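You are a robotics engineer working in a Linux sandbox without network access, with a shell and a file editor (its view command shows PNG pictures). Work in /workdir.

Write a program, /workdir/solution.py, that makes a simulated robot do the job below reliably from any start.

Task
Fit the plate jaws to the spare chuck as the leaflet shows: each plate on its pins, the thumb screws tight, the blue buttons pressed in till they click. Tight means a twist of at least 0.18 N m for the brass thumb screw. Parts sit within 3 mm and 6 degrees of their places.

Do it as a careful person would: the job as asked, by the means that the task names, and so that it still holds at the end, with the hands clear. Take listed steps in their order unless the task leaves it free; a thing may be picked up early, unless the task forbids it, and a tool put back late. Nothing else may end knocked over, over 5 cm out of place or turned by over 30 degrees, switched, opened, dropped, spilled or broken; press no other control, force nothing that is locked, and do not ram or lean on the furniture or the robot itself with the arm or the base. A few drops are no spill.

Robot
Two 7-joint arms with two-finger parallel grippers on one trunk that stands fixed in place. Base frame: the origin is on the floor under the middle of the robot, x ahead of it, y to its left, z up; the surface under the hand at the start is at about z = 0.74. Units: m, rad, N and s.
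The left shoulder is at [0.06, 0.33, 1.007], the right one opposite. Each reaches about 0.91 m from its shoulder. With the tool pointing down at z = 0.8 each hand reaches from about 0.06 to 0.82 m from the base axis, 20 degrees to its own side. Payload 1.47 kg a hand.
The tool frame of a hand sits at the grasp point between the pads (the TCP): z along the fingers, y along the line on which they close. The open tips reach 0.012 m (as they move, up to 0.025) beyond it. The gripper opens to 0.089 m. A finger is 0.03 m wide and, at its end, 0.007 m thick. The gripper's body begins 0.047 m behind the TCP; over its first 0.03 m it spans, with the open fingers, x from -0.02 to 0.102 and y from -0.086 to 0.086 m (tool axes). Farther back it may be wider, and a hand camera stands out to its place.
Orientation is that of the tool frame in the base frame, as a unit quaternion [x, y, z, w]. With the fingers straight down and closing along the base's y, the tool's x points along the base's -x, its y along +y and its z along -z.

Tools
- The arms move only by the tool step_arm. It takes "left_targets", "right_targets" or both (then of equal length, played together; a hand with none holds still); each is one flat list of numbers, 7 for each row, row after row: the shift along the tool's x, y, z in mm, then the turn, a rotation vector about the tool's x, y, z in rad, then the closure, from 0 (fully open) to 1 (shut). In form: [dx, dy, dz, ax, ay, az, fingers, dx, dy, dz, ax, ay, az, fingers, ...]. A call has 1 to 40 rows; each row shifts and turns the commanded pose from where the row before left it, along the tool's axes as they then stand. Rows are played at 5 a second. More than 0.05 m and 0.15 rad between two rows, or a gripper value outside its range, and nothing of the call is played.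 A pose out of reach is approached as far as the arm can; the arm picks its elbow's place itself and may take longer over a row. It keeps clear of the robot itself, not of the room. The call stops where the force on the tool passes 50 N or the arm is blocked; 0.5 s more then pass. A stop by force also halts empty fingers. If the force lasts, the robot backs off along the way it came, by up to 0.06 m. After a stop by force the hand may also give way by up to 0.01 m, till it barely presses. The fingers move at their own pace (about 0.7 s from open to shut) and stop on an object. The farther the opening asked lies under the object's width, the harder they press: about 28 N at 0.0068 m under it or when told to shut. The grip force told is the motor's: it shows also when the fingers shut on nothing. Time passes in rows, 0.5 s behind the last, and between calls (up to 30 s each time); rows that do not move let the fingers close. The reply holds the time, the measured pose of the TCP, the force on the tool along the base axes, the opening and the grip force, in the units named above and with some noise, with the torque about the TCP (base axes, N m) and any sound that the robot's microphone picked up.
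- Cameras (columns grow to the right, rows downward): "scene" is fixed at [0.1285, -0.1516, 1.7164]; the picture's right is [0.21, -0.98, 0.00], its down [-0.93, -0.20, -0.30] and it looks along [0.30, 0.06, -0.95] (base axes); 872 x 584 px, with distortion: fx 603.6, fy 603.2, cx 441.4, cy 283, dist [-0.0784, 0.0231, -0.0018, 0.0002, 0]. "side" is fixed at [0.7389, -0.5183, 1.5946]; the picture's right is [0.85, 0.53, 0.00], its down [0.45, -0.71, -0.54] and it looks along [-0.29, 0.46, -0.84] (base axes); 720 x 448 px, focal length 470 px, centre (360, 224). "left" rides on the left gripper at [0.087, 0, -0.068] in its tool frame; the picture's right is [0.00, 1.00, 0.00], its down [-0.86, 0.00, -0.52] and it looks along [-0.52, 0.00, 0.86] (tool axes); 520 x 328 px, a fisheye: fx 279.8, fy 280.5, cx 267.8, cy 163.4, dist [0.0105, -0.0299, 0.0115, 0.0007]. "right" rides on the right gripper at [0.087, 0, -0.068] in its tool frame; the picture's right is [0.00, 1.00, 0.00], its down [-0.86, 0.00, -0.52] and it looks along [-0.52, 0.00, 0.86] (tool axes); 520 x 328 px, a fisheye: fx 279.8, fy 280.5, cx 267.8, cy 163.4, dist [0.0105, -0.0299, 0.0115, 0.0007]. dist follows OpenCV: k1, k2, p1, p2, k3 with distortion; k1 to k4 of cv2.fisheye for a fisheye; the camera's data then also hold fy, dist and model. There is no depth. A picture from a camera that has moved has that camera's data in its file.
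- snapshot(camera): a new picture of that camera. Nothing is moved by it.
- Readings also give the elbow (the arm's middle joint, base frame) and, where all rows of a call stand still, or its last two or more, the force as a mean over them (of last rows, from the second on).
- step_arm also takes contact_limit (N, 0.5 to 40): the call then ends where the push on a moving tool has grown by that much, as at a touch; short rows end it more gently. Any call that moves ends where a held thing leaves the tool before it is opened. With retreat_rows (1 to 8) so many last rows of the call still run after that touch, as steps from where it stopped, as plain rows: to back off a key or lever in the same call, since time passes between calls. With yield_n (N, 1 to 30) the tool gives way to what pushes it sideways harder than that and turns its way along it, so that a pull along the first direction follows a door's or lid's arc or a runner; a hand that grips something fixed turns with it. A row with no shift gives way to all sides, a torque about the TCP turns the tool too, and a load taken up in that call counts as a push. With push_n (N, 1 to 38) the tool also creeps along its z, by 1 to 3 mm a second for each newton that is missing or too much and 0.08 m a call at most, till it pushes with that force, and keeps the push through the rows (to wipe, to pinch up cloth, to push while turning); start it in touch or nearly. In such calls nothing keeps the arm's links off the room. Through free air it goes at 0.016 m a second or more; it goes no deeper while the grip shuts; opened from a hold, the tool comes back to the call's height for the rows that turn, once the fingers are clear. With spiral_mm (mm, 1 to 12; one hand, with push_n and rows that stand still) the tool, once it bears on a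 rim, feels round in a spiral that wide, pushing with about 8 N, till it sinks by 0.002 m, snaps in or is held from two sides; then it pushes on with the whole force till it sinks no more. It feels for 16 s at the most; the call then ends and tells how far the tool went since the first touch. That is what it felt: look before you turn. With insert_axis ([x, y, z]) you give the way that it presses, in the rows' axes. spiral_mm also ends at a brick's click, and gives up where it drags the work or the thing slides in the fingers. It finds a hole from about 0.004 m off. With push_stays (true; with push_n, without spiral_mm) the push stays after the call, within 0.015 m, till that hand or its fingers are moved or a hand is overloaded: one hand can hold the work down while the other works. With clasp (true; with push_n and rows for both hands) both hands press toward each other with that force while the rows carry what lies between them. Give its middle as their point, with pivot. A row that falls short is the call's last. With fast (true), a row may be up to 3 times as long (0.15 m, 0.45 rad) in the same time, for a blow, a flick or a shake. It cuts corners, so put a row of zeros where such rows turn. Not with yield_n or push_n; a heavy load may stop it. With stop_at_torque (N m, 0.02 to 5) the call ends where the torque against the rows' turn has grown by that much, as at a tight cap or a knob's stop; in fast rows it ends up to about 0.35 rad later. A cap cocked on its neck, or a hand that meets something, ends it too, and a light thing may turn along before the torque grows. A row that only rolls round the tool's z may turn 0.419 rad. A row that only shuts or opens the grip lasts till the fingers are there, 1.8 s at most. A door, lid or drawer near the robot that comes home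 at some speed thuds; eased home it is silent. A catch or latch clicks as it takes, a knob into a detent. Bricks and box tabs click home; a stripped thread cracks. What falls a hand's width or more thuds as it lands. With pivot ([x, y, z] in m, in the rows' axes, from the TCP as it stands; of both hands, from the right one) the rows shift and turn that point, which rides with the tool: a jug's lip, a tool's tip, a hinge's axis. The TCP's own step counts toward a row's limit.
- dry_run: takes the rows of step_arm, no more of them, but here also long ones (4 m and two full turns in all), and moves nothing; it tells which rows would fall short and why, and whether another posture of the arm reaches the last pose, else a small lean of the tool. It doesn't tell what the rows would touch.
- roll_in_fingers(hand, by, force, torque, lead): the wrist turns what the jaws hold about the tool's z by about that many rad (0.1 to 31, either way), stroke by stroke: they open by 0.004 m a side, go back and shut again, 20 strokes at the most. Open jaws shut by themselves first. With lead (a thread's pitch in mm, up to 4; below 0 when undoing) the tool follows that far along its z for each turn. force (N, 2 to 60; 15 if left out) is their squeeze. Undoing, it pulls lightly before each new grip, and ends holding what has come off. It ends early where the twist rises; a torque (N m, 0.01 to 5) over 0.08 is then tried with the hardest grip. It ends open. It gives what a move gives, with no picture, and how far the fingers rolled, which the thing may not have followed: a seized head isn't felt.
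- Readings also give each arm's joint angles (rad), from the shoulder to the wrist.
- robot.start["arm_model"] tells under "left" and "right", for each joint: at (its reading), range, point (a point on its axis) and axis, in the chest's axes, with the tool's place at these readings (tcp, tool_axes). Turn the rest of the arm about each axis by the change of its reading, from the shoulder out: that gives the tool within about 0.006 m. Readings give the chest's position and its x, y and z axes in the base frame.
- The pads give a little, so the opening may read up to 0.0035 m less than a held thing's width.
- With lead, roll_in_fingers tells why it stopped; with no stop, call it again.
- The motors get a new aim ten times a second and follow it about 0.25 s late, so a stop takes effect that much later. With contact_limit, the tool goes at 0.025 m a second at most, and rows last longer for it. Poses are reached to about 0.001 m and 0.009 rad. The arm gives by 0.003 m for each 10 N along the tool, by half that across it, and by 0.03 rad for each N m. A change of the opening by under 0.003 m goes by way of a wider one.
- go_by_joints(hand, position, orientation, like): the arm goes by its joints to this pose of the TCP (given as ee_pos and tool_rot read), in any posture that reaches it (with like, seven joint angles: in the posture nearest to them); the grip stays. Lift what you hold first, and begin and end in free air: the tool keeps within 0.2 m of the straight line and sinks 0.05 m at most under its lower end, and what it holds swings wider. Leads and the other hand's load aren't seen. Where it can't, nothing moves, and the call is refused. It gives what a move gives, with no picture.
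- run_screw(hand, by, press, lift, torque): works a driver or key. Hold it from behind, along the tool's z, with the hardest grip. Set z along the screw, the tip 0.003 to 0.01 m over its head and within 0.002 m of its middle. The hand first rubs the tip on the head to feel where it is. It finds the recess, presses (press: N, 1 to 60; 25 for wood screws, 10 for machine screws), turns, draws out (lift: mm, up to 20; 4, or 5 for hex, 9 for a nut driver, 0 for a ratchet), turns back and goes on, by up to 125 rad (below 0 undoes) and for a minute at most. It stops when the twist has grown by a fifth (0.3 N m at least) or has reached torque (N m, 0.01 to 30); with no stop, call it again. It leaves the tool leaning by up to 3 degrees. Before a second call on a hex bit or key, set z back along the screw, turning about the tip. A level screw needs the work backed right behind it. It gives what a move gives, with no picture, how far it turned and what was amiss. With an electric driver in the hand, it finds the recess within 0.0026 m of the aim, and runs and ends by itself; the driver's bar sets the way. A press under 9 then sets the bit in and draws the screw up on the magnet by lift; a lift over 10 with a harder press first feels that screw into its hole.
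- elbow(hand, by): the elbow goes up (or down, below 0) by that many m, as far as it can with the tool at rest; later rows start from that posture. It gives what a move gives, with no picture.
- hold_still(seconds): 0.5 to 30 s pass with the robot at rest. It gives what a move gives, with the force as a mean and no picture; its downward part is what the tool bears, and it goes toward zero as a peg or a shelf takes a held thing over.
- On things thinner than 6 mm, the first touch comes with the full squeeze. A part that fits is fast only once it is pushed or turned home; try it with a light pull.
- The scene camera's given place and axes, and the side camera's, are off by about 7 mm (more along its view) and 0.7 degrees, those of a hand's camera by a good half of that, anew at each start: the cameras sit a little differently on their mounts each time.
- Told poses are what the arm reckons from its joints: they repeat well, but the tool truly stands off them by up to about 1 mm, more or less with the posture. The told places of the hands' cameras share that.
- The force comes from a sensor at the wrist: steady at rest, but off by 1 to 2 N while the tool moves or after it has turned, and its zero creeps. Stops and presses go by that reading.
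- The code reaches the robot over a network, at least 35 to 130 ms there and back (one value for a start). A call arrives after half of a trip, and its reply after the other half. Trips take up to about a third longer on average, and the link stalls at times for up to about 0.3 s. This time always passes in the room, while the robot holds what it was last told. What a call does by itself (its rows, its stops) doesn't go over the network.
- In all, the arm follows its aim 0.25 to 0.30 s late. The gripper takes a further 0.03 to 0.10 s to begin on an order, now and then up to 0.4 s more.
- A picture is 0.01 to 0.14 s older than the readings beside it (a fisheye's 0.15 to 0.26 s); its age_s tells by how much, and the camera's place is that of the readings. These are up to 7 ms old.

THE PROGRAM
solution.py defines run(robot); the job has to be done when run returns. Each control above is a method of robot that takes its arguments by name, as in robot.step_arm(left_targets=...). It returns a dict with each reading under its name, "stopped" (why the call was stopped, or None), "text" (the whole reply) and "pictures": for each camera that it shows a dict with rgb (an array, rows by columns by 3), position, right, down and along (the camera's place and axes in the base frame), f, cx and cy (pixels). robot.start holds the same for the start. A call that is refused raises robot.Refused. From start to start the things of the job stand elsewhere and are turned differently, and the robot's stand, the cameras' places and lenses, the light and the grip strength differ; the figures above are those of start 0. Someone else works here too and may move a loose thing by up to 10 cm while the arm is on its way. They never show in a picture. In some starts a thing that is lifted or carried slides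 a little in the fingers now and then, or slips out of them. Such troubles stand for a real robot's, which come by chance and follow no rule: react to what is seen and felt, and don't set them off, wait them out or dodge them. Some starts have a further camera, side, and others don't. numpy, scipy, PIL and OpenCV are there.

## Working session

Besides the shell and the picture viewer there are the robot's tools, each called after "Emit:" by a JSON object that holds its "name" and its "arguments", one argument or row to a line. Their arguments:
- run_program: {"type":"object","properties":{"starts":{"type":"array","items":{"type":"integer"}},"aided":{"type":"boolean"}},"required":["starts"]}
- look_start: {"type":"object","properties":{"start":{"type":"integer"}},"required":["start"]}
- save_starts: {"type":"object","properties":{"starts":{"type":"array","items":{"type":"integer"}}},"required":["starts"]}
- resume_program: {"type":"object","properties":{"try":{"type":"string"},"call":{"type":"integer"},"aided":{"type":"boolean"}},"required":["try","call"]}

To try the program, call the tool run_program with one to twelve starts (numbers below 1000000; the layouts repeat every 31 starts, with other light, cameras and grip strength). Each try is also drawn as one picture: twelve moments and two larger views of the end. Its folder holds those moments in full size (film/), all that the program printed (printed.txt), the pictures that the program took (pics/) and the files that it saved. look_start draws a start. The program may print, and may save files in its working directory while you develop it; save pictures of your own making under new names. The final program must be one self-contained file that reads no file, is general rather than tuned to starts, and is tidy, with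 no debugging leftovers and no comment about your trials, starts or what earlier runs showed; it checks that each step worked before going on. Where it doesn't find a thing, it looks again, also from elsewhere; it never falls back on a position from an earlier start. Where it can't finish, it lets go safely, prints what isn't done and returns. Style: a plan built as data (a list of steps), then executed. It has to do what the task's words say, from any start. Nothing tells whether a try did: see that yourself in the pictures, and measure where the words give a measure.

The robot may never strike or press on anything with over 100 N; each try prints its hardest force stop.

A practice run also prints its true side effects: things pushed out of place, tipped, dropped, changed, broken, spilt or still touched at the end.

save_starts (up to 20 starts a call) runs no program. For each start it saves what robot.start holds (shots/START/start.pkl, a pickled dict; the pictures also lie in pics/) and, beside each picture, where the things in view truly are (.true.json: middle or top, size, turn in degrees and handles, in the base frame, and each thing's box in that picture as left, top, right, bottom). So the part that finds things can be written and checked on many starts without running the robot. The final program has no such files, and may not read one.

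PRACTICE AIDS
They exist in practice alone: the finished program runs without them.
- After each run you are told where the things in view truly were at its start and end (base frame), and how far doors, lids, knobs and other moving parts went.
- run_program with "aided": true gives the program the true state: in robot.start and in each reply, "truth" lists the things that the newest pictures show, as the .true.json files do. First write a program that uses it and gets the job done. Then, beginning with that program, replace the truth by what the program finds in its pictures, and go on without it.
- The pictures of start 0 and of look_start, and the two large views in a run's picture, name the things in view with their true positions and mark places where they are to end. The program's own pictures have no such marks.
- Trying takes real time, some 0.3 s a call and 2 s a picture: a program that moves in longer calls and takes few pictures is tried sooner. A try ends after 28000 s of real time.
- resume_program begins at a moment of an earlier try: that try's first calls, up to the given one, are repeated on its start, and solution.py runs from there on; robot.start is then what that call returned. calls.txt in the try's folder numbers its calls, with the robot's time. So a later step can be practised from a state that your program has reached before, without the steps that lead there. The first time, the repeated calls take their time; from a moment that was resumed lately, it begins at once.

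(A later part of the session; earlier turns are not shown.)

```bash
cd /workdir && cat build.sh util.py dev/rec.py dev/rep.py dev/data.py dev/draw.py dev/t11.py dev/t15.py dev/e10.py dev/pics.py
```

```text
#!/bin/bash
cd /workdir; cat src/*.py "$@" > solution.py; cat src/*.py > dev/lib.py
import pickle, numpy as np, cv2, json
from PIL import Image
def load(s): return pickle.load(open(f'/workdir/shots/{s}/start.pkl','rb'))
def up(im,k): return cv2.resize(im,None,fx=k,fy=k,interpolation=cv2.INTER_CUBIC)
def save(n,im): Image.fromarray(im).save('/workdir/v/'+n+'.png')
def truth(s):
    out=[]
    import glob
    for f in sorted(glob.glob(f'/workdir/shots/{s}/pics/*.true.json')):
        for t in json.load(open(f))['things']:
            if not any(o['name']==t['name'] and o['centre']==t['centre'] for o in out): out.append(t)
    return out
def grid(ims,n):
    ims=list(ims)
    while len(ims)%n: ims.append(ims[0]*0)
    return np.vstack([np.hstack(ims[i:i+n]) for i in range(0,len(ims),n)])
def rd(p): return np.array(Image.open(p).convert('RGB'))
def gridlines(im,x1,y1,res,step=0.02,org=(0,0)):
    im=im.copy(); H,W=im.shape[:2]; ov=im.copy()
    for x in np.arange(-1,1,step):
        r=int(round((x1-x-org[0])/res))
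        if 0<=r<H: cv2.line(ov,(0,r),(W,r),(255,0,0),1); cv2.putText(im,'%d'%round(x*1000),(2,r-2),0,0.4,(255,255,0),1); cv2.putText(ov,'%d'%round(x*1000),(2,r-2),0,0.4,(255,255,0),1)
        c=int(round((y1-x-org[1])/res))
        if 0<=c<W: cv2.line(ov,(c,0),(c,H),(255,0,0),1); cv2.putText(im,'%d'%round(x*1000),(c+2,10),0,0.4,(255,255,0),1);cv2.putText(ov,'%d'%round(x*1000),(c+2,10),0,0.4,(255,255,0),1)
    return cv2.addWeighted(im,0.65,ov,0.35,0)
import pickle, time, traceback
np.set_printoptions(precision=2, suppress=True, linewidth=200)
class Rec:
    def __init__(s, robot):
        s.r=robot; s.start=robot.start; s.Refused=robot.Refused; s.log=[('start',{},robot.start)]; s.t0=time.time(); s.extra={}
    def __getattr__(s, name):
        def f(**k):
            r=getattr(s.r,name)(**k); s.log.append((name,k,r))
            if r.get('stopped') or r.get('heard'): print('   [%d] %s stopped=%s heard=%s'%(len(s.log)-1,name,r.get('stopped'),r.get('heard')))
            return r
        return f
    def dump(s):
        pickle.dump((s.log,s.extra),open('log.pkl','wb'))
        print('calls',len(s.log),'real',round(time.time()-s.t0))
def recorded(fn):
    def run(robot):
        r=Rec(robot)
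        try: fn(r)
        except Exception: print(traceback.format_exc())
        finally: r.dump()
    return run
def show(a,tag=''):
    T=a.pose
    print('[%d] %-10s p'%(len(a.robot.log)-1,tag),T[:3,3]*1e3,'yaw %.2f'%(hand_yaw(T[:3,:3])/DEG),'lean',T[:2,2]/DEG,'F',a.force,'T',a.reading('ft_torque'),'gap %.1f'%(a.gap*1e3),'t',a.reply.get('t'))
import sys,glob; sys.path[:0]=['dev','.']
from lib import *
from util import *
np.set_printoptions(precision=2, suppress=True, linewidth=200)
def getlog(run):
    return pickle.load(open(glob.glob('/workdir/runs/'+run+'*')[0]+'/log.pkl','rb'))
class Fake:
    def __init__(s,start): s.start=start
def views_of(log,arms,want=None):
    out={}
    for i,(n,k,r) in enumerate(log):
        if n=='snapshot':
            if k['camera'] in arms and (want is None or i in want): out[i]=(k['camera'],arms[k['camera']].view_of(r['pictures'][k['camera']]))
        elif 'left_ee_pos' in r:
            for a in arms.values(): a.reply=r
    return out
def arms_of(log,extra=None):
    f=Fake(log[0][2]); arms={s:Arm(f,s) for s in ('left','right')}
    if extra:
        for s,c in (('left','L'),('right','R')):
            if c+'b' in extra: arms[s].board=extra[c+'b']; arms[s].mount=extra[c+'m']
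    return arms
from rep import *
import lib, os
RUNS=sorted(x.split('/')[-1] for x in glob.glob('/workdir/runs/02[34]_*'))
def dataset(run):
    """views (calibrated anew), truth in the board frame"""
    log,ex=pickle.load(open('/workdir/runs/%s/log.pkl'%run,'rb'))
    arms=arms_of(log,ex); V=views_of(log,arms)
    nR,nL=ex['nR'],ex['nL']
    right=[v for i,(s,v) in V.items() if i<nR]; left=[v for i,(s,v) in V.items() if i>=nL]
    arms['right'].calibrate(right); arms['left'].calibrate(left)
    close=[v for i,(s,v) in views_of(log,arms).items() if nR<=i<nL]
    P=np.array([t['centre'] for t in ex['things'] if 'plate' in t['name']])[:4]
    c=np.r_[P.mean(0)[:2]-[0.0117,0.1912+0.0003],0.74]
    T=[dict(kind='screw' if 'screw' in t['name'] else 'button',p=np.array(t['centre'])-c,tilt=t['tilt'],yaw=t['yaw']) for t in ex['things'] if 'plate' not in t['name']]
    return right,close,left,T,arms
def cached(run):
    f='/workdir/dev/cache/%s.pkl'%run
    if not os.path.exists(f):
        d=dataset(run)
        for v in d[0]+d[1]+d[2]: v.cache={}
        for a in d[4].values(): a.reply={k:v for k,v in a.reply.items() if k!='pictures'}
        os.makedirs('/workdir/dev/cache',exist_ok=True); pickle.dump(d,open(f,'wb'))
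    return pickle.load(open(f,'rb'))
def crop(v,p,half=0.03,size=96,img=None):
    uv=v.project(p); r=half/np.linalg.norm(p-v.eye)*v.focal[0]
    if not v.inside(uv,0.3*r): return None
    M=np.array([[2*r/size,0,uv[0]-r],[0,2*r/size,uv[1]-r]])
    return cv2.warpAffine(v.rgb if img is None else img,M,(size,size),flags=cv2.INTER_CUBIC|cv2.WARP_INVERSE_MAP)
from data import *
def overlay(v,parts,half=0.026,size=156,edges=None,img=None,at=None):
    p=parts[0].centre if at is None else at
    uv=v.project(p); r=half/np.linalg.norm(p-v.eye)*v.focal[0]
    if not v.inside(uv,0): return None
    M=np.array([[2*r/size,0,uv[0]-r],[0,2*r/size,uv[1]-r]])
    im=cv2.warpAffine(v.rgb if img is None else img,M,(size,size),flags=cv2.INTER_CUBIC|cv2.WARP_INVERSE_MAP)
    px=lambda P:((v.project(P)-uv+r)*size/(2*r)*16).astype(np.int32)
    for part,col in zip(parts,((0,255,0),(255,0,255),(0,255,255))):
        for rings in part.slices(2):
            cv2.polylines(im,[cv2.convexHull(px(rings.reshape(-1,3)))],True,col,1,cv2.LINE_AA,4)
    if edges is not None:
        for e in edges:
            if np.allclose(e[:3],v.eye): cv2.circle(im,tuple(px(e[:3]+e[3:6]*0.2).tolist()),20,(255,0,0),-1,cv2.LINE_AA,4)
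    return im
def truepart(t):
    k=SCREW if t['kind']=='screw' else BUTTON; a=-UP if t['tilt']<90 else UP
    if t['tilt']==86: a=np.array([np.sin(86*DEG),0,-np.cos(86*DEG)])
    return Part(k,t['p']-a*(k.tip+k.sections[0][0])/2,a)
from data import *
import time
lib.DEBUG=int(os.environ.get('D',0))
ground=kit_terrain(); ground.holes=FIXED_HOLES
places=places_over(ground,(-0.2,-0.42),(0.3,0.3))
E=[]
for run in [r for r in RUNS if len(sys.argv)==1 or r.split('start')[1] in sys.argv[1:]]:
    right,close,left,T,arms=cached(run); t0=time.time()
    out=''
    for kind,name in ((SCREW,'screw'),(BUTTON,'button')):
        F=find_parts(right,kind,ground,places); used=set()
        for t in [t for t in T if t['kind']==name][:kind.count]:
            d=[np.linalg.norm(f.at((kind.tip+kind.sections[0][0])/2)-t['p']) for f in F]
            k=int(np.argmin(d)); f=F[k]; e=(f.at((kind.tip+kind.sections[0][0])/2)-t['p'])*1e3
            if d[k]<0.03: used.add(k)
            if d[k]>0.003 or abs(f.lean/DEG-t['tilt'])>6: out+='\n   BAD %s %s tilt %d: err %s lean %d'%(name,t['p']*1e3,t['tilt'],e,f.lean/DEG)
            else: E.append([*e,f.lean/DEG-t['tilt'],name=='screw',t['tilt'],f.share])
        for k,f in enumerate(F):
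            if k not in used: out+='\n   EXTRA %s %s lean %d share %.2f'%(name,f.centre*1e3,f.lean/DEG,f.share)
    print(run,arms['right'].board[2,3].round(4),arms['left'].board[2,3].round(4),'%.1fs'%(time.time()-t0),out,flush=True)
E=np.array(E)
for s in (0,1):
    for m in (E[:,5]<5,E[:,5]>=5): e=E[(E[:,4]==s)&m]; print(s,len(e),e[:,:4].mean(0),e[:,:4].std(0),np.sort(e[:,6])[:5],np.median(e[:,6]))
from data import *
import time
for run in RUNS:
    right,close,left,T,arms=cached(run); VV=right+left
    t=time.time(); F=find_plates(VV)
    print(run,'%.1f'%(time.time()-t),*[np.r_[p[:3,3]*1e3,angle_between(p[:3,2],UP)/DEG].round(1) for p in sorted(F,key=lambda p:p[0,3]+p[1,3])])
RV=[(20,-230,90,25,270),(-70,-200,90,10,230),(110,-200,90,10,230),(20,-20,90,25,280),(90,-110,0,20,270),(-60,-110,0,20,270),(100,-10,-90,10,260),(-70,-10,-90,10,260),(20,-220,-90,25,270)]
LV=[(10,200,-90,25,280),(0,-40,-90,20,250),(0,0,0,15,280),(0,-70,90,0,260),(0,-30,90,10,210),(10,160,90,20,280)]
@recorded
def run(robot):
    L,R=Arm(robot,'left'),Arm(robot,'right')
    v=R.view_of(robot.start['pictures']['right']); sc,B=find_board(v); print(sc,B[:3,3])
    L.board=R.board=R.board@B
    base=lambda p,yaw: inverse(L.board)@pose(p,hand_turn(yaw))
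    L.swing(base([0.35,0.40,1.0],-90*DEG))
    things=[]
    def note(r):
        for t in r.get('truth',[]):
            if not any(o['name']==t['name'] and np.linalg.norm(np.subtract(o['centre'],t['centre']))<0.004 for o in things): things.append(t)
    def survey(a,VV):
        views=[]
        for tx,ty,yaw,tilt,d in VV:
            T=a.looking_at(np.array([tx,ty,25])*MM,yaw*DEG,tilt*DEG,d*MM)
            if not a.reaches(T): continue
            a.fly(T); views.append(a.look()); note(robot.log[-1][2])
        t=time.process_time(); a.calibrate(views); print('cal %.1f'%(time.process_time()-t), a.board[:3,3]*1e3, turn_vector(a.board[:3,:3])/DEG, (inverse(a.told_mount)@a.mount)[:3,3]*1e3,'real',round(time.time()-robot.t0))
    survey(R,RV)
    robot.extra.update(Rb=R.board,Rm=R.mount,nR=len(robot.log))
    parts=[t for t in things if 'plate' not in t['name']]
    parts.sort(key=lambda t:-min(t['tilt'],5)-('screw' in t['name']))
    for k,t in enumerate(parts[:6]):
        p=apply(inverse(R.board),t['centre'])
        for yaw in ((90,-90,0) if k%2 else (-90,90,0)):
            T=pose([p[0],p[1],0.1],hand_turn(yaw*DEG))
            if R.reaches(T):
                R.set_gap(45*MM,False)
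                R.fly(shifted(R.pose,[0,0,max(0,0.13-R.pose[2,3])]),shifted(T,[0,0,0.03]),T); R.look(); break
    R.fly(shifted(R.pose,[0,0,0.08]),base([0.35,-0.42,1.0],90*DEG))
    robot.snapshot(camera='scene')
    L.board=R.board
    robot.extra.update(nL=len(robot.log))
    survey(L,LV)
    robot.extra.update(Lb=L.board,Lm=L.mount,things=things)
    print(len(things),'t',L.reply['t'])
import sys; sys.path[:0]=['dev','.']
from util import *
def getlog(run): return pickle.load(open(f'/workdir/runs/{run}/log.pkl','rb'))
if __name__=='__main__':
    import glob
    run=glob.glob('/workdir/runs/'+sys.argv[1]+'*')[0].split('/')[-1]
    log,extra=getlog(run)
    want=[int(x) for x in sys.argv[3:]]
    ims=[]
    for i,(n,k,r) in enumerate(log):
        if n=='snapshot' and (not want or i in want):
            im=np.array(list(r['pictures'].values())[0]['rgb']).copy()
            if im.shape[:2]!=(328,520): im=cv2.resize(im,(520,328))
            cv2.putText(im,str(i),(4,16),0,0.6,(255,255,0),2); ims.append(im)
    n=int(sys.argv[2]); g=grid(ims,n)
    if n==1 and len(ims)<=2: g=up(g,2)
    save('a',g); print(len(ims))
```

```bash
cd /workdir && cat dev/e6.py dev/e8.py dev/e9.py; cat dev/t1.py; ls runs; cat shots/0/pics/*scene.true.json | head -80
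```

```text
def fit_plate(view, guess, within=4*MM, tilt_trust=0.02):
    for within in (within, 1.5*MM):
        kept, pixels = view.match(holes_of(guess), within, guess[:3,:3])
        if len(kept) < 3: return None, 0
        def misses(x):
            return np.r_[(view.project(holes_of(guess@nudge(x))[kept,:3])-pixels).ravel(), x[3:5]*tilt_trust]
        r = least_squares(misses, np.zeros(6), loss='soft_l1', f_scale=0.3)
        guess = guess@nudge(r.x)
    return guess, (len(kept), np.sqrt(np.mean(r.fun[:2*len(kept)]**2)))

def register(view, holes, within=3*MM):
    """shift of the camera that makes the known holes fit"""
    total=np.eye(4)
    for within in (within,1.5*MM):
        kept,pixels=view.match(holes,within)
        if len(kept)<2: return None
        def moved(x):
            c=view.tool[:3,3]; R=turn(x[3:]*0.001)
            return pose(c-R@c+x[:3]*MM,R)
        def misses(x):
            return np.r_[(view.project(holes[kept,:3],moved(x)@view.camera)-pixels).ravel(), x[:3]*0.1, x[3:]*0.05]
        r=least_squares(misses,np.zeros(6),loss='soft_l1',f_scale=0.3)
        D=moved(r.x); view.camera=D@view.camera; view.tool=D@view.tool; total=D@total
    return kept, np.sqrt(np.mean(r.fun[:2*len(kept)]**2)), total

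@recorded
def run(robot):
    L,Rr=Arm(robot,'left'),Arm(robot,'right')
    v=Rr.view_of(robot.start['pictures']['right']); sc,B=find_board(v); print(sc,B[:3,3])
    L.board=Rr.board=Rr.board@B
    base=lambda p,yaw: inverse(L.board)@pose(p,hand_turn(yaw))
    L.swing(base([0.35,0.40,1.0],-90*DEG))
    views=[]
    for tx,ty,yaw,tilt,d in [(0,-150,90,25,260),(0,-150,0,10,230),(0,-130,-90,0,260),(-40,-170,-90,25,200),(20,-150,60,0,220)]:
        T=Rr.looking_at(np.array([tx,ty,25])*MM,yaw*DEG,tilt*DEG,d*MM); print(T[:3,3],Rr.reaches(T))
        Rr.move(T); show(Rr); views.append(Rr.look())
    t=time.process_time(); Rr.calibrate(views); print('cal',time.process_time()-t, Rr.board[:3,3]*1e3, turn_vector(Rr.board[:3,:3])/DEG, (inverse(Rr.told_mount)@Rr.mount)[:3,3]*1e3)
    Rr.move(base([0.35,-0.42,1.0],90*DEG))
    L.board=Rr.board
    views=[]
    for tx,ty,yaw,tilt,d in [(0,-60,-90,25,260),(0,-70,-40,10,260),(0,-70,20,0,260),(0,-80,90,0,260),(0,-60,90,0,210)]:
        T=L.looking_at(np.array([tx,ty,45])*MM,yaw*DEG,tilt*DEG,d*MM); print(T[:3,3],L.reaches(T))
        if not L.reaches(T): continue
        L.move(T); show(L); views.append(L.look())
    t=time.process_time(); L.calibrate(views); print('cal',time.process_time()-t, L.board[:3,3]*1e3, turn_vector(L.board[:3,:3])/DEG, (inverse(L.told_mount)@L.mount)[:3,3]*1e3)
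    robot.extra.update(Lb=L.board,Lm=L.mount,Rb=Rr.board,Rm=Rr.mount)
    # plate
    P=pose([-62.2*MM,157.8*MM,PLATE_REST_TOP],turn(-90*DEG*UP))
    def grip_pose(P,side,up=0):
        yaw=np.arctan2(P[1,0],P[0,0])+side*90*DEG
        return pose(apply(P,[PLATE_MIDDLE,0,0.0134+up]),hand_turn(yaw))
    L.set_gap(73*MM,False)
    L.move(grip_pose(P,1,0.06)); v=L.look(); P,q=fit_plate(v,P); print('plate',P[:3,3]*1e3,turn_vector(P[:3,:3])/DEG,q)
    L.move(grip_pose(P,1),stride=0.025); show(L); 
    L.set_gap(0); L.play([],rest=3); show(L,'shut')
    L.move(grip_pose(P,1,0.015),grip_pose(P,1,0.09),stride=0.02); show(L,'lifted')
    v=L.look(); H,q=fit_plate(v,v.tool@inverse(grip_pose(P,1))@P); H=inverse(v.tool)@H; print('held',H[:3,3]*1e3,turn_vector(H[:3,:3])/DEG,q)
    S=seat_of(90*DEG)
    L.move(shifted(S,[0,0,0.03])@inverse(H)); show(L)
    goal=shifted(S,[0,0,0.0095])@inverse(H)
    L.move(goal); show(L)
    for i in range(3):
        v=L.look(); r=register(v,FIXED_HOLES); print('reg',r[0],r[1],(v.tool[:3,3]-L.pose[:3,3])*1e3)
        Pn,q=fit_plate(v,v.tool@H); print('plate',Pn[:3,3]*1e3,turn_vector(Pn[:3,:3])/DEG,q)
        H=inverse(v.tool)@Pn
        D=shifted(S,[0,0,0.0095])@inverse(Pn)
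        goal=D@L.pose
        L.move(goal); L.settle(goal); show(L,'aligned'); print(' miss',(goal[:3,3]-L.pose[:3,3])*1e3)
    v=L.look(); r=register(v,FIXED_HOLES); Pn,q=fit_plate(v,v.tool@H); print('plate',Pn[:3,3]*1e3,turn_vector(Pn[:3,:3])/DEG,q)
    L.play([shifted(L.aim,[0,0,-0.002*k]) for k in range(1,7)],contact_limit=12); show(L,'down')
    v=L.look(); r=register(v,FIXED_HOLES); Pn,q=fit_plate(v,v.tool@H); print('plate',Pn[:3,3]*1e3,turn_vector(Pn[:3,:3])/DEG,q)
def rep(r): print({k:v for k,v in r.items() if not k.startswith(('left_','right_','chest','text','pictures','left j','right j','stopped'))})
@recorded
def run(robot):
    L,R=restore(robot)
    R.set_gap(40*MM,False)
    R.move(shifted(R.pose,[0,0,0.05]))
    def at(p,tip,gap,yaw): return pose([p[0],p[1],tip+tip_reach(gap)],hand_turn(yaw*DEG))
    def go(T): R.move(T,stride=0.02); R.play([shifted(R.aim,(R.board@T)[:3,3]-R.measured()[:3,3])])
    for w,h,yaw in (([0.341,-0.021,0.752],[-0.036+0.001,0.0746+0.001],90),([0.555,-0.02,0.752],[0.036-0.002,0.0746],90)):
        p=apply(inverse(R.board),w); print(p*1e3)
        R.set_gap(40*MM,False)
        R.move(at(p,0.14,0.02,yaw)); R.look()
        go(at(p,0.07,0.02,yaw)); R.look()
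        R.move(at(p,0.024,0.02,yaw),stride=0.02); show(R); R.look()
        R.set_gap(0); R.play([],rest=2); show(R,'shut'); R.look()
        R.move(at(p,0.14,0.02,yaw),stride=0.02); show(R); R.look()
        R.move(at(h,0.14,0.02,90)); show(R)
        go(at(h,0.0818+0.012+0.003,0.02,90)); show(R); R.look()
        r=R.play([],rest=2,push_n=8,spiral_mm=3); rep(r); show(R,'spiral'); R.look()
        for k in range(6):
            R.play([shifted(R.aim,[0,0,-0.002])],rest=2); show(R,'push')
            if R.reply.get('heard'): break
        R.look()
        R.play([shifted(R.aim,[0,0,0.002*(k+1)+0.002])],rest=3); show(R,'pull')
        R.set_gap(30*MM); R.move(shifted(R.pose,[0,0,0.05])); R.look()
@recorded
def run(robot):
    L,R=restore(robot); L.closure=1
    S=seat_of(90*DEG)
    def see(tag):
        v=L.look(); kept,px=v.match(np.delete(FIXED_HOLES,13,0),3*MM); H=np.delete(FIXED_HOLES,13,0)[kept,:3]
        r=least_squares(lambda x:np.r_[(v.project(H-x*MM)-px).ravel(),x*0.1],np.zeros(3),loss='soft_l1',f_scale=0.2); v.shift(r.x*MM)
        P,q=fit_plate(v,S)
        if P is not None: print('   ',tag,kept,'plate',P[:3,3]*1e3,'normal',P[:2,2]/DEG,'yaw %.2f'%(np.arctan2(P[1,0],P[0,0])/DEG))
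        return P
    def d(rows,c,tag):
        L.reply=robot.step_arm(left_targets=sum([[dx,dy,dz,0,0,az*DEG,c] for dx,dy,dz,az in rows],[])+[0,0,0,0,0,0,c]*1); show(L,tag)
    cl=lambda g:1-g/88.8
    d([(0,-0.3,-4,0)],1,'free')
    for dx,az,inw in [(0,0,2.5),(0.7,0,2.5),(-0.7,0,2.5),(0,0.4,2.5),(0,-0.4,2.5),(1.4,0,2.5),(-1.4,0,2.5),(0,0.8,2.5),(0,-0.8,2.5),(0,1.2,2.5),(0,0,1),(0,0,0.5)]:
        print('variant',dx,az,inw)
        d([(dx,-inw,0,az),(0,0,0,0),(0,0,3,0)],1,'inward'); d([],cl(59),'open')
        if see('open') is None: return
        d([],1,'shut'); d([(-dx,inw,-3,-az)],1,'free')
import sys; sys.path[:0]=['dev','.']
from lib import *
from util import *
def chuck(s):
    P=np.array([t['centre'] for t in truth(s) if 'plate' in t['name']])
    return P.mean(0)[:2]-[0.0117,0.1912]
if __name__=='__main__':
  for s in range(31):
    st=load(s); c=chuck(s); ch=Chain(st,'left'); cr=Chain(st,'right')
    out=[]
    for jaw in (90,-90,0,180):
        S=seat_of(jaw*DEG); p=apply(S,[PLATE_MIDDLE,0,0])+[*c,0.74+0.013]
        o=''
        for C in (ch,cr):
            for yaw in (jaw+90,jaw-90):
                q=C.posture(pose(p,hand_turn(yaw*DEG)))
                o+= '%4.1f'%q[3] if q is not None else '  - '
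            o+='|'
        out.append(o)
    print(s,np.round(c,3),' '.join(out), np.round(st['chest position'],3), len(truth(s)))
003_start0
004_start0
005_start0
006_start0
007_start0
008_start0
009_start1
010_start1
011_start1
012_start1
013_start1
014_start1
015_start1
016_start1
017_start1
018_start1
019_start1
020_start1
021_start1
022_start1
023_start0
023_start2
023_start35
023_start6
024_start103
024_start143
024_start175
024_start207
024_start242
024_start275
024_start293
024_start324
024_start363
024_start38
024_start402
024_start71
{"time_s": 0.0, "things": [{"name": "aluminium jaw plate", "centre": [0.423, 0.123, 0.765], "size": [0.055, 0.131, 0.01], "yaw": -90.0, "tilt": 0, "foot_top_z": [0.76, 0.77], "box": [289, 232, 330, 306]}, {"name": "aluminium jaw plate", "centre": [0.571, 0.123, 0.765], "size": [0.055, 0.131, 0.01], "yaw": -90.0, "tilt": 0, "foot_top_z": [0.76, 0.77], "box": [312, 188, 350, 225]}, {"name": "aluminium jaw plate", "centre": [0.423, 0.03, 0.765], "size": [0.055, 0.131, 0.01], "yaw": -90.0, "tilt": 0, "foot_top_z": [0.76, 0.77], "box": [344, 242, 384, 318]}, {"name": "aluminium jaw plate", "centre": [0.571, 0.03, 0.765], "size": [0.055, 0.131, 0.01], "yaw": -90.0, "tilt": 0, "foot_top_z": [0.76, 0.77], "box": [365, 165, 403, 235]}, {"name": "brass thumb screw", "centre": [0.633, -0.307, 0.769], "size": [0.026, 0.026, 0.034], "yaw": 20.0, "tilt": 3, "foot_top_z": [0.751, 0.786], "box": [578, 191, 594, 208]}, {"name": "brass thumb screw", "centre": [0.533, -0.419, 0.757], "size": [0.026, 0.026, 0.034], "yaw": -9.0, "tilt": 180, "foot_top_z": [0.74, 0.773]}, {"name": "brass thumb screw", "centre": [0.629, -0.217, 0.761], "size": [0.026, 0.026, 0.034], "yaw": 10.0, "tilt": 65, "foot_top_z": [0.738, 0.785], "box": [520, 186, 540, 203]}, {"name":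 "brass thumb screw", "centre": [0.391, -0.1, 0.769], "size": [0.026, 0.026, 0.034], "yaw": 16.0, "tilt": 0, "foot_top_z": [0.752, 0.786], "box": [431, 302, 448, 318]}, {"name": "blue rubber button", "centre": [0.396, -0.418, 0.753], "size": [0.02, 0.02, 0.026], "yaw": -109.0, "tilt": 180, "foot_top_z": [0.74, 0.766], "box": [623, 347, 637, 357]}, {"name": "blue rubber button", "centre": [0.326, -0.124, 0.749], "size": [0.02, 0.02, 0.026], "yaw": -88.0, "tilt": 86, "foot_top_z": [0.734, 0.764], "box": [438, 348, 452, 366]}, {"name": "blue rubber button", "centre": [0.474, -0.394, 0.765], "size": [0.02, 0.02, 0.026], "yaw": 41.0, "tilt": 0, "foot_top_z": [0.752, 0.779], "box": [618, 291, 632, 305]}, {"name": "blue rubber button", "centre": [0.327, -0.351, 0.749], "size": [0.02, 0.02, 0.026], "yaw": 83.0, "tilt": 86, "foot_top_z": [0.734, 0.765], "box": [577, 374, 591, 393]}, {"name": "blue rubber button", "centre": [0.581, -0.223, 0.765], "size": [0.02, 0.02, 0.026], "yaw": 161.0, "tilt": 0, "foot_top_z": [0.752, 0.779], "box": [526, 213, 539, 227]}, {"name": "blue rubber button", "centre": [0.619, -0.166, 0.765], "size": [0.02, 0.02, 0.026], "yaw": 134.0, "tilt": 0, "foot_top_z": [0.752, 0.779], "box": [497, 187, 510, 202]}, {"name": "blue rubber button", "centre": [0.323, -0.248, 0.753], "size": [0.02, 0.02, 0.026], "yaw": -6.0, "tilt": 0, "foot_top_z": [0.74, 0.767], "box": [516, 365, 529, 378]}, {"name": "blue rubber button", "centre": [0.327, -0.202, 0.749], "size": [0.02, 0.02, 0.026], "yaw": 87.0, "tilt": 86, "foot_top_z": [0.734, 0.764], "box": [486, 356, 499, 375]}]}
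```

View /workdir/start0/pics/000_side.png

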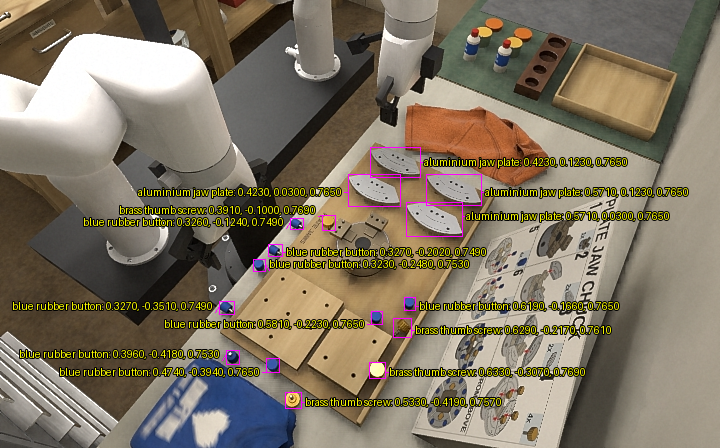

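```bash
cd /workdir && cat dev/e7.py; for r in 018 019 020 021 022; do echo == $r; cut -c1-230 runs/${r}_start1/printed.txt | tail -32; done
```

```text
@recorded
def run(robot):
    L,Rr=restore(robot); L.closure=1
    show(L)
    seat=np.array([0.95,67.3,95.3])*MM; R0=L.pose[:3,:3]
    def test(name,off,fn):
        g=pose(seat+[off[0]*MM,off[1]*MM,0.0095],R0)
        L.move(shifted(g,[0,0,0.004])); L.move(g); p0=L.pose[:3,3]; t0=L.reply['t']
        fn(); print('%-8s off'%name,((p0-seat)*1e3)[:2],'end',(L.pose[:3,3]-seat)*1e3,'F',L.force,'gap %.1f'%(L.gap*1e3),'dt %.1f'%(L.reply['t']-t0))
        L.move(shifted(L.pose,[0,0,0.012]),stride=0.006)
    def plain(): L.play([shifted(L.aim,[0,0,-0.002*k]) for k in range(1,7)],contact_limit=15)
    def yld(): L.play([],rest=12,push_n=12,yield_n=1)
    def spi(): L.play([],rest=2,push_n=12,spiral_mm=2)
    for name,fn in (('plain',plain),('yield',yld),('spiral',spi)):
        for off in [(1,0),(0,1.2),(-1.5,0),(0,-1.8),(1.6,1.6)]:
            test(name,off,fn)
    v=L.look()
== 018
[-0.1   0.01  0.01]
[8]            p [-98.88  10.16  60.67] yaw -0.13 lean [ 0.14 -0.02] F [-0.6  0.6 -0. ] T [ 0.09 -0.11 -0.02] gap 45.2 t 108.7
[10] shut       p [-98.88  10.16  60.77] yaw -0.13 lean [ 0.14 -0.02] F [-0.6  0.8 -0. ] T [ 0.06 -0.12 -0.02] gap 26.0 t 111.0
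[11]            p [-99.13  10.19 156.17] yaw -0.13 lean [ 0.14 -0.02] F [-0.7  0.8 -0.9] T [ 0.06 -0.12 -0.02] gap 26.0 t 112.8
[12]            p [  2.17  53.86 151.31] yaw -0.13 lean [0.15 0.21] F [-0.6  0.7 -1. ] T [ 0.07 -0.11 -0.02] gap 26.0 t 114.3
[14]            p [ -0.72  53.16 131.91] yaw -0.13 lean [-0.2  -0.13] F [-0.9  0.6 -0.7] T [ 0.08 -0.16 -0.02] gap 26.0 t 115.5
   [16] step_arm stopped=stopped in row 5 (right hand): the force on the tool changed by as much as was asked; the commanded pose now lies on the row's line, as far along as the tool got heard=None
[16] touch      p [ -0.22  53.26 130.81] yaw -0.13 lean [-0.2  -0.13] F [ 0.2  0.4 -0. ] T [-0.05  0.03  0.  ] gap 26.0 t 117.1
   [18] step_arm stopped=stopped in row 2 (right hand): it sank and bears again, or is held from two sides; the commanded pose is now the measured one heard=None
{'stopped': 'stopped in row 2 (right hand): it sank and bears again, or is held from two sides; the commanded pose is now the measured one', 't': 123.0, 'the right tool went since the first touch': [0.0022, 0.0001, -0.0105], 'stop
[18] spiral     p [  1.79  53.25 120.21] yaw -0.01 lean [-0.2   0.21] F [0.2 0.5 0.5] T [0.03 0.01 0.01] gap 26.0 t 123.0
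calls 20 real 54
== 019
[0]            p [  1.89  53.25 120.51] yaw -0.01 lean [-0.2   0.21] F [0.2 0.5 0.5] T [0.03 0.01 0.01] gap 26.0 t 123.0
[2]            p [ -0.31  53.45 120.11] yaw -0.13 lean [ 0.26 -0.13] F [ 0.3 -0.2  0. ] T [0.03 0.04 0.  ] gap 33.6 t 125.3
{'stopped': None, 't': 187.6, 'fingers rolled': 17.628, 'strokes': 7}
t: 187.6
left_ee_pos: [0.3496, 0.3998, 1.0005]
lef [0.908, 0.426, -0.08, 1.799, 0.056, 0.923, 2.723] 81.10849356651306
[4] rolled     p [  0.89  53.45 118.71] yaw -110.24 lean [-0.67  0.19] F [ 0.2 -0.2  0. ] T [-0.03  0.03  0.02] gap 38.8 t 187.6
{'stopped': None, 't': 249.5, 'fingers rolled': 15.708, 'strokes': 6}
t: 249.5
left_ee_pos: [0.3496, 0.3998, 1.0005]
lef [0.93, 0.433, -0.105, 1.801, 0.065, 0.916, 2.719] 86.93835639953613
[6] rolled     p [  0.79  54.15 115.31] yaw -110.33 lean [-0.42  0.23] F [ 0.5 -0.4 -0.2] T [-0.01  0.09  0.03] gap 38.8 t 249.5
   [8] roll_in_fingers stopped=the twist at the wrist rose to the torque asked for heard=None
{'stopped': 'the twist at the wrist rose to the torque asked for', 't': 283.6, 'fingers rolled': 4.485, 'strokes': 4}
t: 283.6
left_ee_pos: [0.3496, 0.3998, 1.0005]
lef [0.572, 0.449, 0.3, 1.798, -0.143, 0.923, 0.353] 56.54746890068054
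[8] rolled     p [  0.99  53.75 114.91] yaw 32.97 lean [-0.79  0.34] F [-0.1  0.1 -0. ] T [-0.01 -0.03  0.02] gap 38.8 t 283.6
calls 10 real 241
== 020
[8] back       p [ -0.41  53.35 117.61] yaw -168.31 lean [0.13 0.11] F [ 0.2 -0.   0.3] T [-0.01  0.03  0.  ] gap 33.6 t 145.8
11.524807214736938
[10] turned     p [ -0.01  52.85 117.01] yaw -94.91 lean [ 0.02 -0.18] F [ 1.1 -0.5  0.1] T [ 0.04 -0.06 -0.05] gap 26.0 t 150.1
[0.833, 0.422, 0.01, 1.808, -0.007, 0.913, 2.498] [0.698, -6.109]
[11] back       p [ -0.51  54.15 116.81] yaw -168.54 lean [ 0.16 -0.12] F [0.2 0.3 0.1] T [-0.03  0.02  0.  ] gap 33.6 t 154.2
11.012331485748291
[13] turned     p [ -0.01  53.15 115.51] yaw -95.23 lean [0.28 0.05] F [ 1.7 -1.1  0.2] T [ 0.03 -0.04 -0.04] gap 25.6 t 158.3
[0.827, 0.422, 0.016, 1.815, -0.01, 0.902, 2.508] [0.698, -6.109]
[14] back       p [ -0.51  54.25 115.51] yaw -168.54 lean [0.25 0.12] F [-0.3 -0.4 -0.4] T [ 0.06 -0.05  0.01] gap 33.6 t 161.9
13.730322360992432
[16] turned     p [  0.29  52.75 114.51] yaw -94.75 lean [ 0.19 -0.03] F [ 1.4 -0.8  0.6] T [ 0.05 -0.02 -0.01] gap 25.6 t 166.0
[0.841, 0.422, 0.0, 1.817, -0.005, 0.901, 2.496] [0.698, -6.109]
[17] back       p [  0.09  53.25 114.41] yaw -168.42 lean [0.26 0.  ] F [0.5 0.2 0. ] T [-0.03  0.08 -0.01] gap 33.6 t 169.7
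11.579819202423096
[19] turned     p [  0.29  53.15 113.81] yaw -95.07 lean [ 0.11 -0.1 ] F [ 0.7 -0.7  2.8] T [ 0.01 -0.05 -0.01] gap 26.0 t 173.8
[0.834, 0.426, 0.009, 1.812, -0.007, 0.904, 2.503] [0.698, -6.109]
[20] back       p [ -0.91  53.55 112.71] yaw -168.31 lean [ 0.16 -0.12] F [0.  0.2 0.1] T [-0.04  0.    0.01] gap 33.6 t 177.8
10.142688035964966
[22] turned     p [  0.09  52.65 112.11] yaw -94.75 lean [ 0.19 -0.03] F [ 1.2 -0.4  0.5] T [ 0.   -0.05 -0.05] gap 26.0 t 181.9
[0.843, 0.426, -0.003, 1.819, -0.002, 0.894, 2.494] [0.698, -6.109]
[23] back       p [ -1.31  53.95 112.41] yaw -168.42 lean [0.24 0.23] F [0.  0.3 0.5] T [-0.04  0.   -0.01] gap 33.6 t 185.6
13.593518495559692
   [25] step_arm stopped=stopped in row 10 (right hand): the torque grew by the amount asked; the commanded pose is now the measured one heard=None
[25] turned     p [ -1.51  53.35 111.81] yaw 3.42 lean [-0.08 -0.14] F [-3.2  -0.59  3.  ] T [-0.1  -0.07 -0.17] gap 25.6 t 189.1
[0.6, 0.443, 0.274, 1.813, -0.147, 0.908, 0.88] [2.443, -4.363]
[27] more       p [ -1.51  53.35 111.81] yaw 2.16 lean [0.14 0.1 ] F [-3.1   0.21  1.9 ] T [-0.11 -0.02  0.06] gap 25.6 t 190.5
[28] more       p [ -1.41  53.35 111.81] yaw 0.56 lean [0.14 0.1 ] F [-3.2   0.61  1.8 ] T [-0.11 -0.01  0.06] gap 25.6 t 191.8
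[29] more       p [ -1.31  53.45 111.81] yaw -1.27 lean [-0.08 -0.02] F [-3.5   0.61  1.8 ] T [ 0.01 -0.06  0.04] gap 25.6 t 193.0
[30] more       p [ -1.11  53.45 111.81] yaw -2.76 lean [-0.08  0.21] F [-3.6   0.41  1.8 ] T [ 0.04 -0.06  0.06] gap 25.6 t 194.3
[31] more       p [ -0.61  53.45 111.71] yaw -4.71 lean [-0.19  0.11] F [-3.6   0.31  1.7 ] T [ 0.02 -0.1   0.1 ] gap 25.6 t 195.5
[32] more       p [ -0.51  53.45 111.71] yaw -6.09 lean [-0.19  0.11] F [-3.3   0.31  2.  ] T [-0.12  0.02  0.13] gap 25.6 t 196.9
calls 33 real 118
== 021
[10] more       p [  1.19  53.55 115.31] yaw 17.82 lean [-0.49  0.36] F [-0.  -0.1  0.1] T [ 0.03 -0.04  0.27] gap 26.0 t 298.1
[11] more       p [  1.29  53.55 115.31] yaw 16.08 lean [-0.49  0.37] F [ 0.6 -0.2  0.1] T [-0.01  0.03  0.3 ] gap 26.0 t 299.6
[12] more       p [  1.39  53.65 115.31] yaw 14.46 lean [-0.79  0.11] F [ 0.4 -0.  -0.2] T [ 0.03 -0.02  0.26] gap 26.0 t 301.0
[13] more       p [  1.29  53.65 115.31] yaw 12.73 lean [-0.79  0.12] F [-0.1 -0.1  0.3] T [-0.07 -0.09  0.22] gap 26.0 t 302.5
[14] more       p [  1.29  53.65 115.31] yaw 11.01 lean [-0.68  0.14] F [-0.  -0.3  0.2] T [0.06 0.01 0.2 ] gap 26.0 t 303.9
[15] more       p [  1.29  53.65 115.31] yaw 9.16 lean [-0.67  0.16] F [0.8 0.6 0.2] T [0.   0.06 0.26] gap 26.0 t 305.4
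{'stopped': None, 't': 315.7, 'fingers rolled': 2.007, 'strokes': 2}
[17]            p [  1.29  54.75 115.11] yaw -105.72 lean [-0.5  0.3] F [ 0.4 -0.   0.4] T [-0.05  0.07  0.03] gap 38.8 t 315.7
t: 315.7
left_ee_pos: [0.3496, 0.3998, 1.0005]
left_tool_rot: [0.708, -0.706, -0.003, 0.003]
left_ft_force: [-0.4, 0.1, 0.1]
left_mean force: [-0.42, 0.11, 0.05]
left_ft_torque: [-0.06, -0.02, 0.04]
left_finger_gap: 0.0684
left_gripper_force: 0.1
left_joint angles: [0.031, -0.63, -0.215, 2.487, -0.133, 1.285, -1.672]
left_elbow: [-0.0711, 0.3449, 1.274]
right_ee_pos: [0.4358, 0.0902, 0.8551]
right_tool_rot: [-0.605, 0.797, 0.005, -0.002]
right_ft_force: [0.4, 0.0, 0.4]
right_mean force: [0.31, -0.54, 0.33]
right_ft_torque: [-0.05, 0.07, 0.03]
right_finger_gap: 0.0388
right_gripper_force: 0.0
right_joint angles: [0.922, 0.433, -0.094, 1.801, 0.063, 0.913, 2.639]
right_elbow: [0.1672, -0.197, 1.2509]
chest position: [0.0001, -0.0, 1.007]
chest axes: [[1.0, 0.0, 0.0], [0.0, 1.0, 0.0], [0.0, 0.0, 1.0]]
fingers rolled: 2.007
strokes: 2
calls 18 real 74
== 022
[7]            p [-93.92 -55.86  47.79] yaw 90.03 lean [-0.13  0.14] F [ 0.4 -0.2  0.3] T [0.   0.07 0.02] gap 39.6 t 291.8
[10] shut       p [-93.92 -55.86  47.99] yaw 90.03 lean [-0.13  0.14] F [ 0.6 -0.4  0.3] T [0.02 0.06 0.02] gap 19.6 t 294.2
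[12]            p [-93.58 -56.02 164.19] yaw 90.03 lean [-0.13  0.14] F [ 0.4 -0.  -0.3] T [-0.04  0.06  0.02] gap 19.6 t 296.6
[14]            p [-35.19  75.75 163.28] yaw 90.03 lean [-0.13  0.14] F [ 0.4 -0.3 -0.3] T [0.   0.06 0.02] gap 19.6 t 298.3
[16]            p [-34.66  76.13 120.98] yaw 90.03 lean [-0.13  0.14] F [ 0.2 -0.2  0. ] T [-0.02  0.03  0.03] gap 19.6 t 300.8
   [18] step_arm stopped=stopped in row 2 (right hand): it sank and bears again, or is held from two sides; the commanded pose is now the measured one heard=snap
{'t': 304.1, 'the right tool went since the first touch': [-0.0002, -0.0008, -0.0071], 'heard': 'snap'}
[18] spiral     p [-34.96  74.83 110.38] yaw 90.03 lean [-0.13  0.31] F [1.1 0.2 0.9] T [0.05 0.06 0.03] gap 19.6 t 304.1
[20] push       p [-34.96  74.83 110.28] yaw 90.03 lean [-0.13  0.31] F [-0.51 -1.5   4.2 ] T [-0.04  0.08  0.03] gap 19.6 t 305.4
[21] push       p [-34.86  74.83 110.28] yaw 90.03 lean [-0.13  0.31] F [-1.61 -3.39  7.6 ] T [-0.03  0.11  0.02] gap 19.6 t 306.7
[22] push       p [-34.86  74.93 110.28] yaw 90.03 lean [-0.13  0.31] F [-2.72 -4.49 11.2 ] T [-0.12  0.15  0.  ] gap 19.6 t 307.9
[23] push       p [-34.76  75.03 110.28] yaw 90.03 lean [-0.13  0.31] F [-3.82 -6.09 14.3 ] T [-0.15  0.18  0.  ] gap 19.6 t 309.2
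[24] push       p [-34.46  75.73 110.18] yaw 90.03 lean [-0.05  0.39] F [-4.63 -7.18 17.8 ] T [-0.15  0.2   0.  ] gap 19.6 t 310.4
[25] push       p [-34.26  76.03 110.08] yaw 90.03 lean [0.03 0.47] F [-4.43 -7.38 20.4 ] T [-0.1   0.18  0.  ] gap 19.6 t 311.7
[27] pull       p [-34.46  75.83 110.18] yaw 90.20 lean [-0.05  0.39] F [ 2.81  3.09 -3.7 ] T [ 0.1  -0.06  0.05] gap 19.6 t 313.3
[120.3  -55.75  12.11]
[36]            p [119.98 -55.94  47.01] yaw 89.87 lean [-0.13 -0.34] F [ 0.3 -0.5 -0.2] T [0.04 0.04 0.03] gap 40.4 t 322.5
[39] shut       p [120.28 -56.24  47.51] yaw 89.71 lean [-0.05 -0.26] F [ 0.3 -0.4  0.2] T [0.01 0.05 0.03] gap 19.6 t 324.9
[41]            p [120.42 -55.8  164.21] yaw 89.71 lean [-0.05 -0.26] F [ 0.2 -0.3 -0.5] T [0.01 0.04 0.02] gap 19.6 t 327.1
[43]            p [ 34.21  75.19 163.82] yaw 89.87 lean [-0.05 -0.26] F [ 0.1 -0.1 -0.5] T [-0.02  0.02  0.03] gap 19.6 t 328.9
[45]            p [ 34.63  74.78 121.62] yaw 89.71 lean [-0.05 -0.26] F [-0.2 -0.2 -0.3] T [-0.01 -0.03  0.02] gap 19.6 t 331.4
   [47] step_arm stopped=stopped in row 2 (right hand): it sank and bears again, or is held from two sides; the commanded pose is now the measured one heard=snap
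{'t': 338.5, 'the right tool went since the first touch': [0.0031, -0.0019, -0.0083], 'heard': 'snap'}
[47] spiral     p [ 37.54  73.27 109.02] yaw 89.87 lean [0.19 1.12] F [ 0.1 -0.6  0.6] T [ 0.05 -0.01  0.03] gap 19.6 t 338.5
[49] push       p [ 37.54  73.17 109.02] yaw 89.87 lean [0.19 1.12] F [-1.01 -2.    3.6 ] T [-0.02  0.04  0.03] gap 19.6 t 339.9
[50] push       p [ 37.54  73.17 108.92] yaw 89.87 lean [0.36 1.12] F [-2.41 -3.79  6.5 ] T [0.   0.07 0.03] gap 19.6 t 341.1
[51] push       p [ 37.54  73.17 108.92] yaw 89.87 lean [0.36 1.12] F [-3.82 -4.99  9.9 ] T [-0.05  0.07  0.02] gap 19.6 t 342.4
[52] push       p [ 37.64  73.17 108.92] yaw 89.87 lean [0.28 1.2 ] F [-4.82 -6.68 13.4 ] T [-0.04  0.14  0.01] gap 19.6 t 343.6
[53] push       p [ 37.74  73.37 108.82] yaw 89.87 lean [0.28 1.2 ] F [-5.43 -7.88 16.1 ] T [-0.05  0.24  0.01] gap 19.6 t 344.9
[54] push       p [ 38.24  74.06 108.52] yaw 89.87 lean [0.52 1.28] F [-5.63 -7.48 18.4 ] T [-0.09  0.21  0.  ] gap 19.6 t 346.2
[56] pull       p [ 37.84  73.17 109.02] yaw 89.87 lean [0.36 1.12] F [ 0.2 -0.2 -4.7] T [ 0.05 -0.11  0.02] gap 19.6 t 347.7
calls 60 real 111
```

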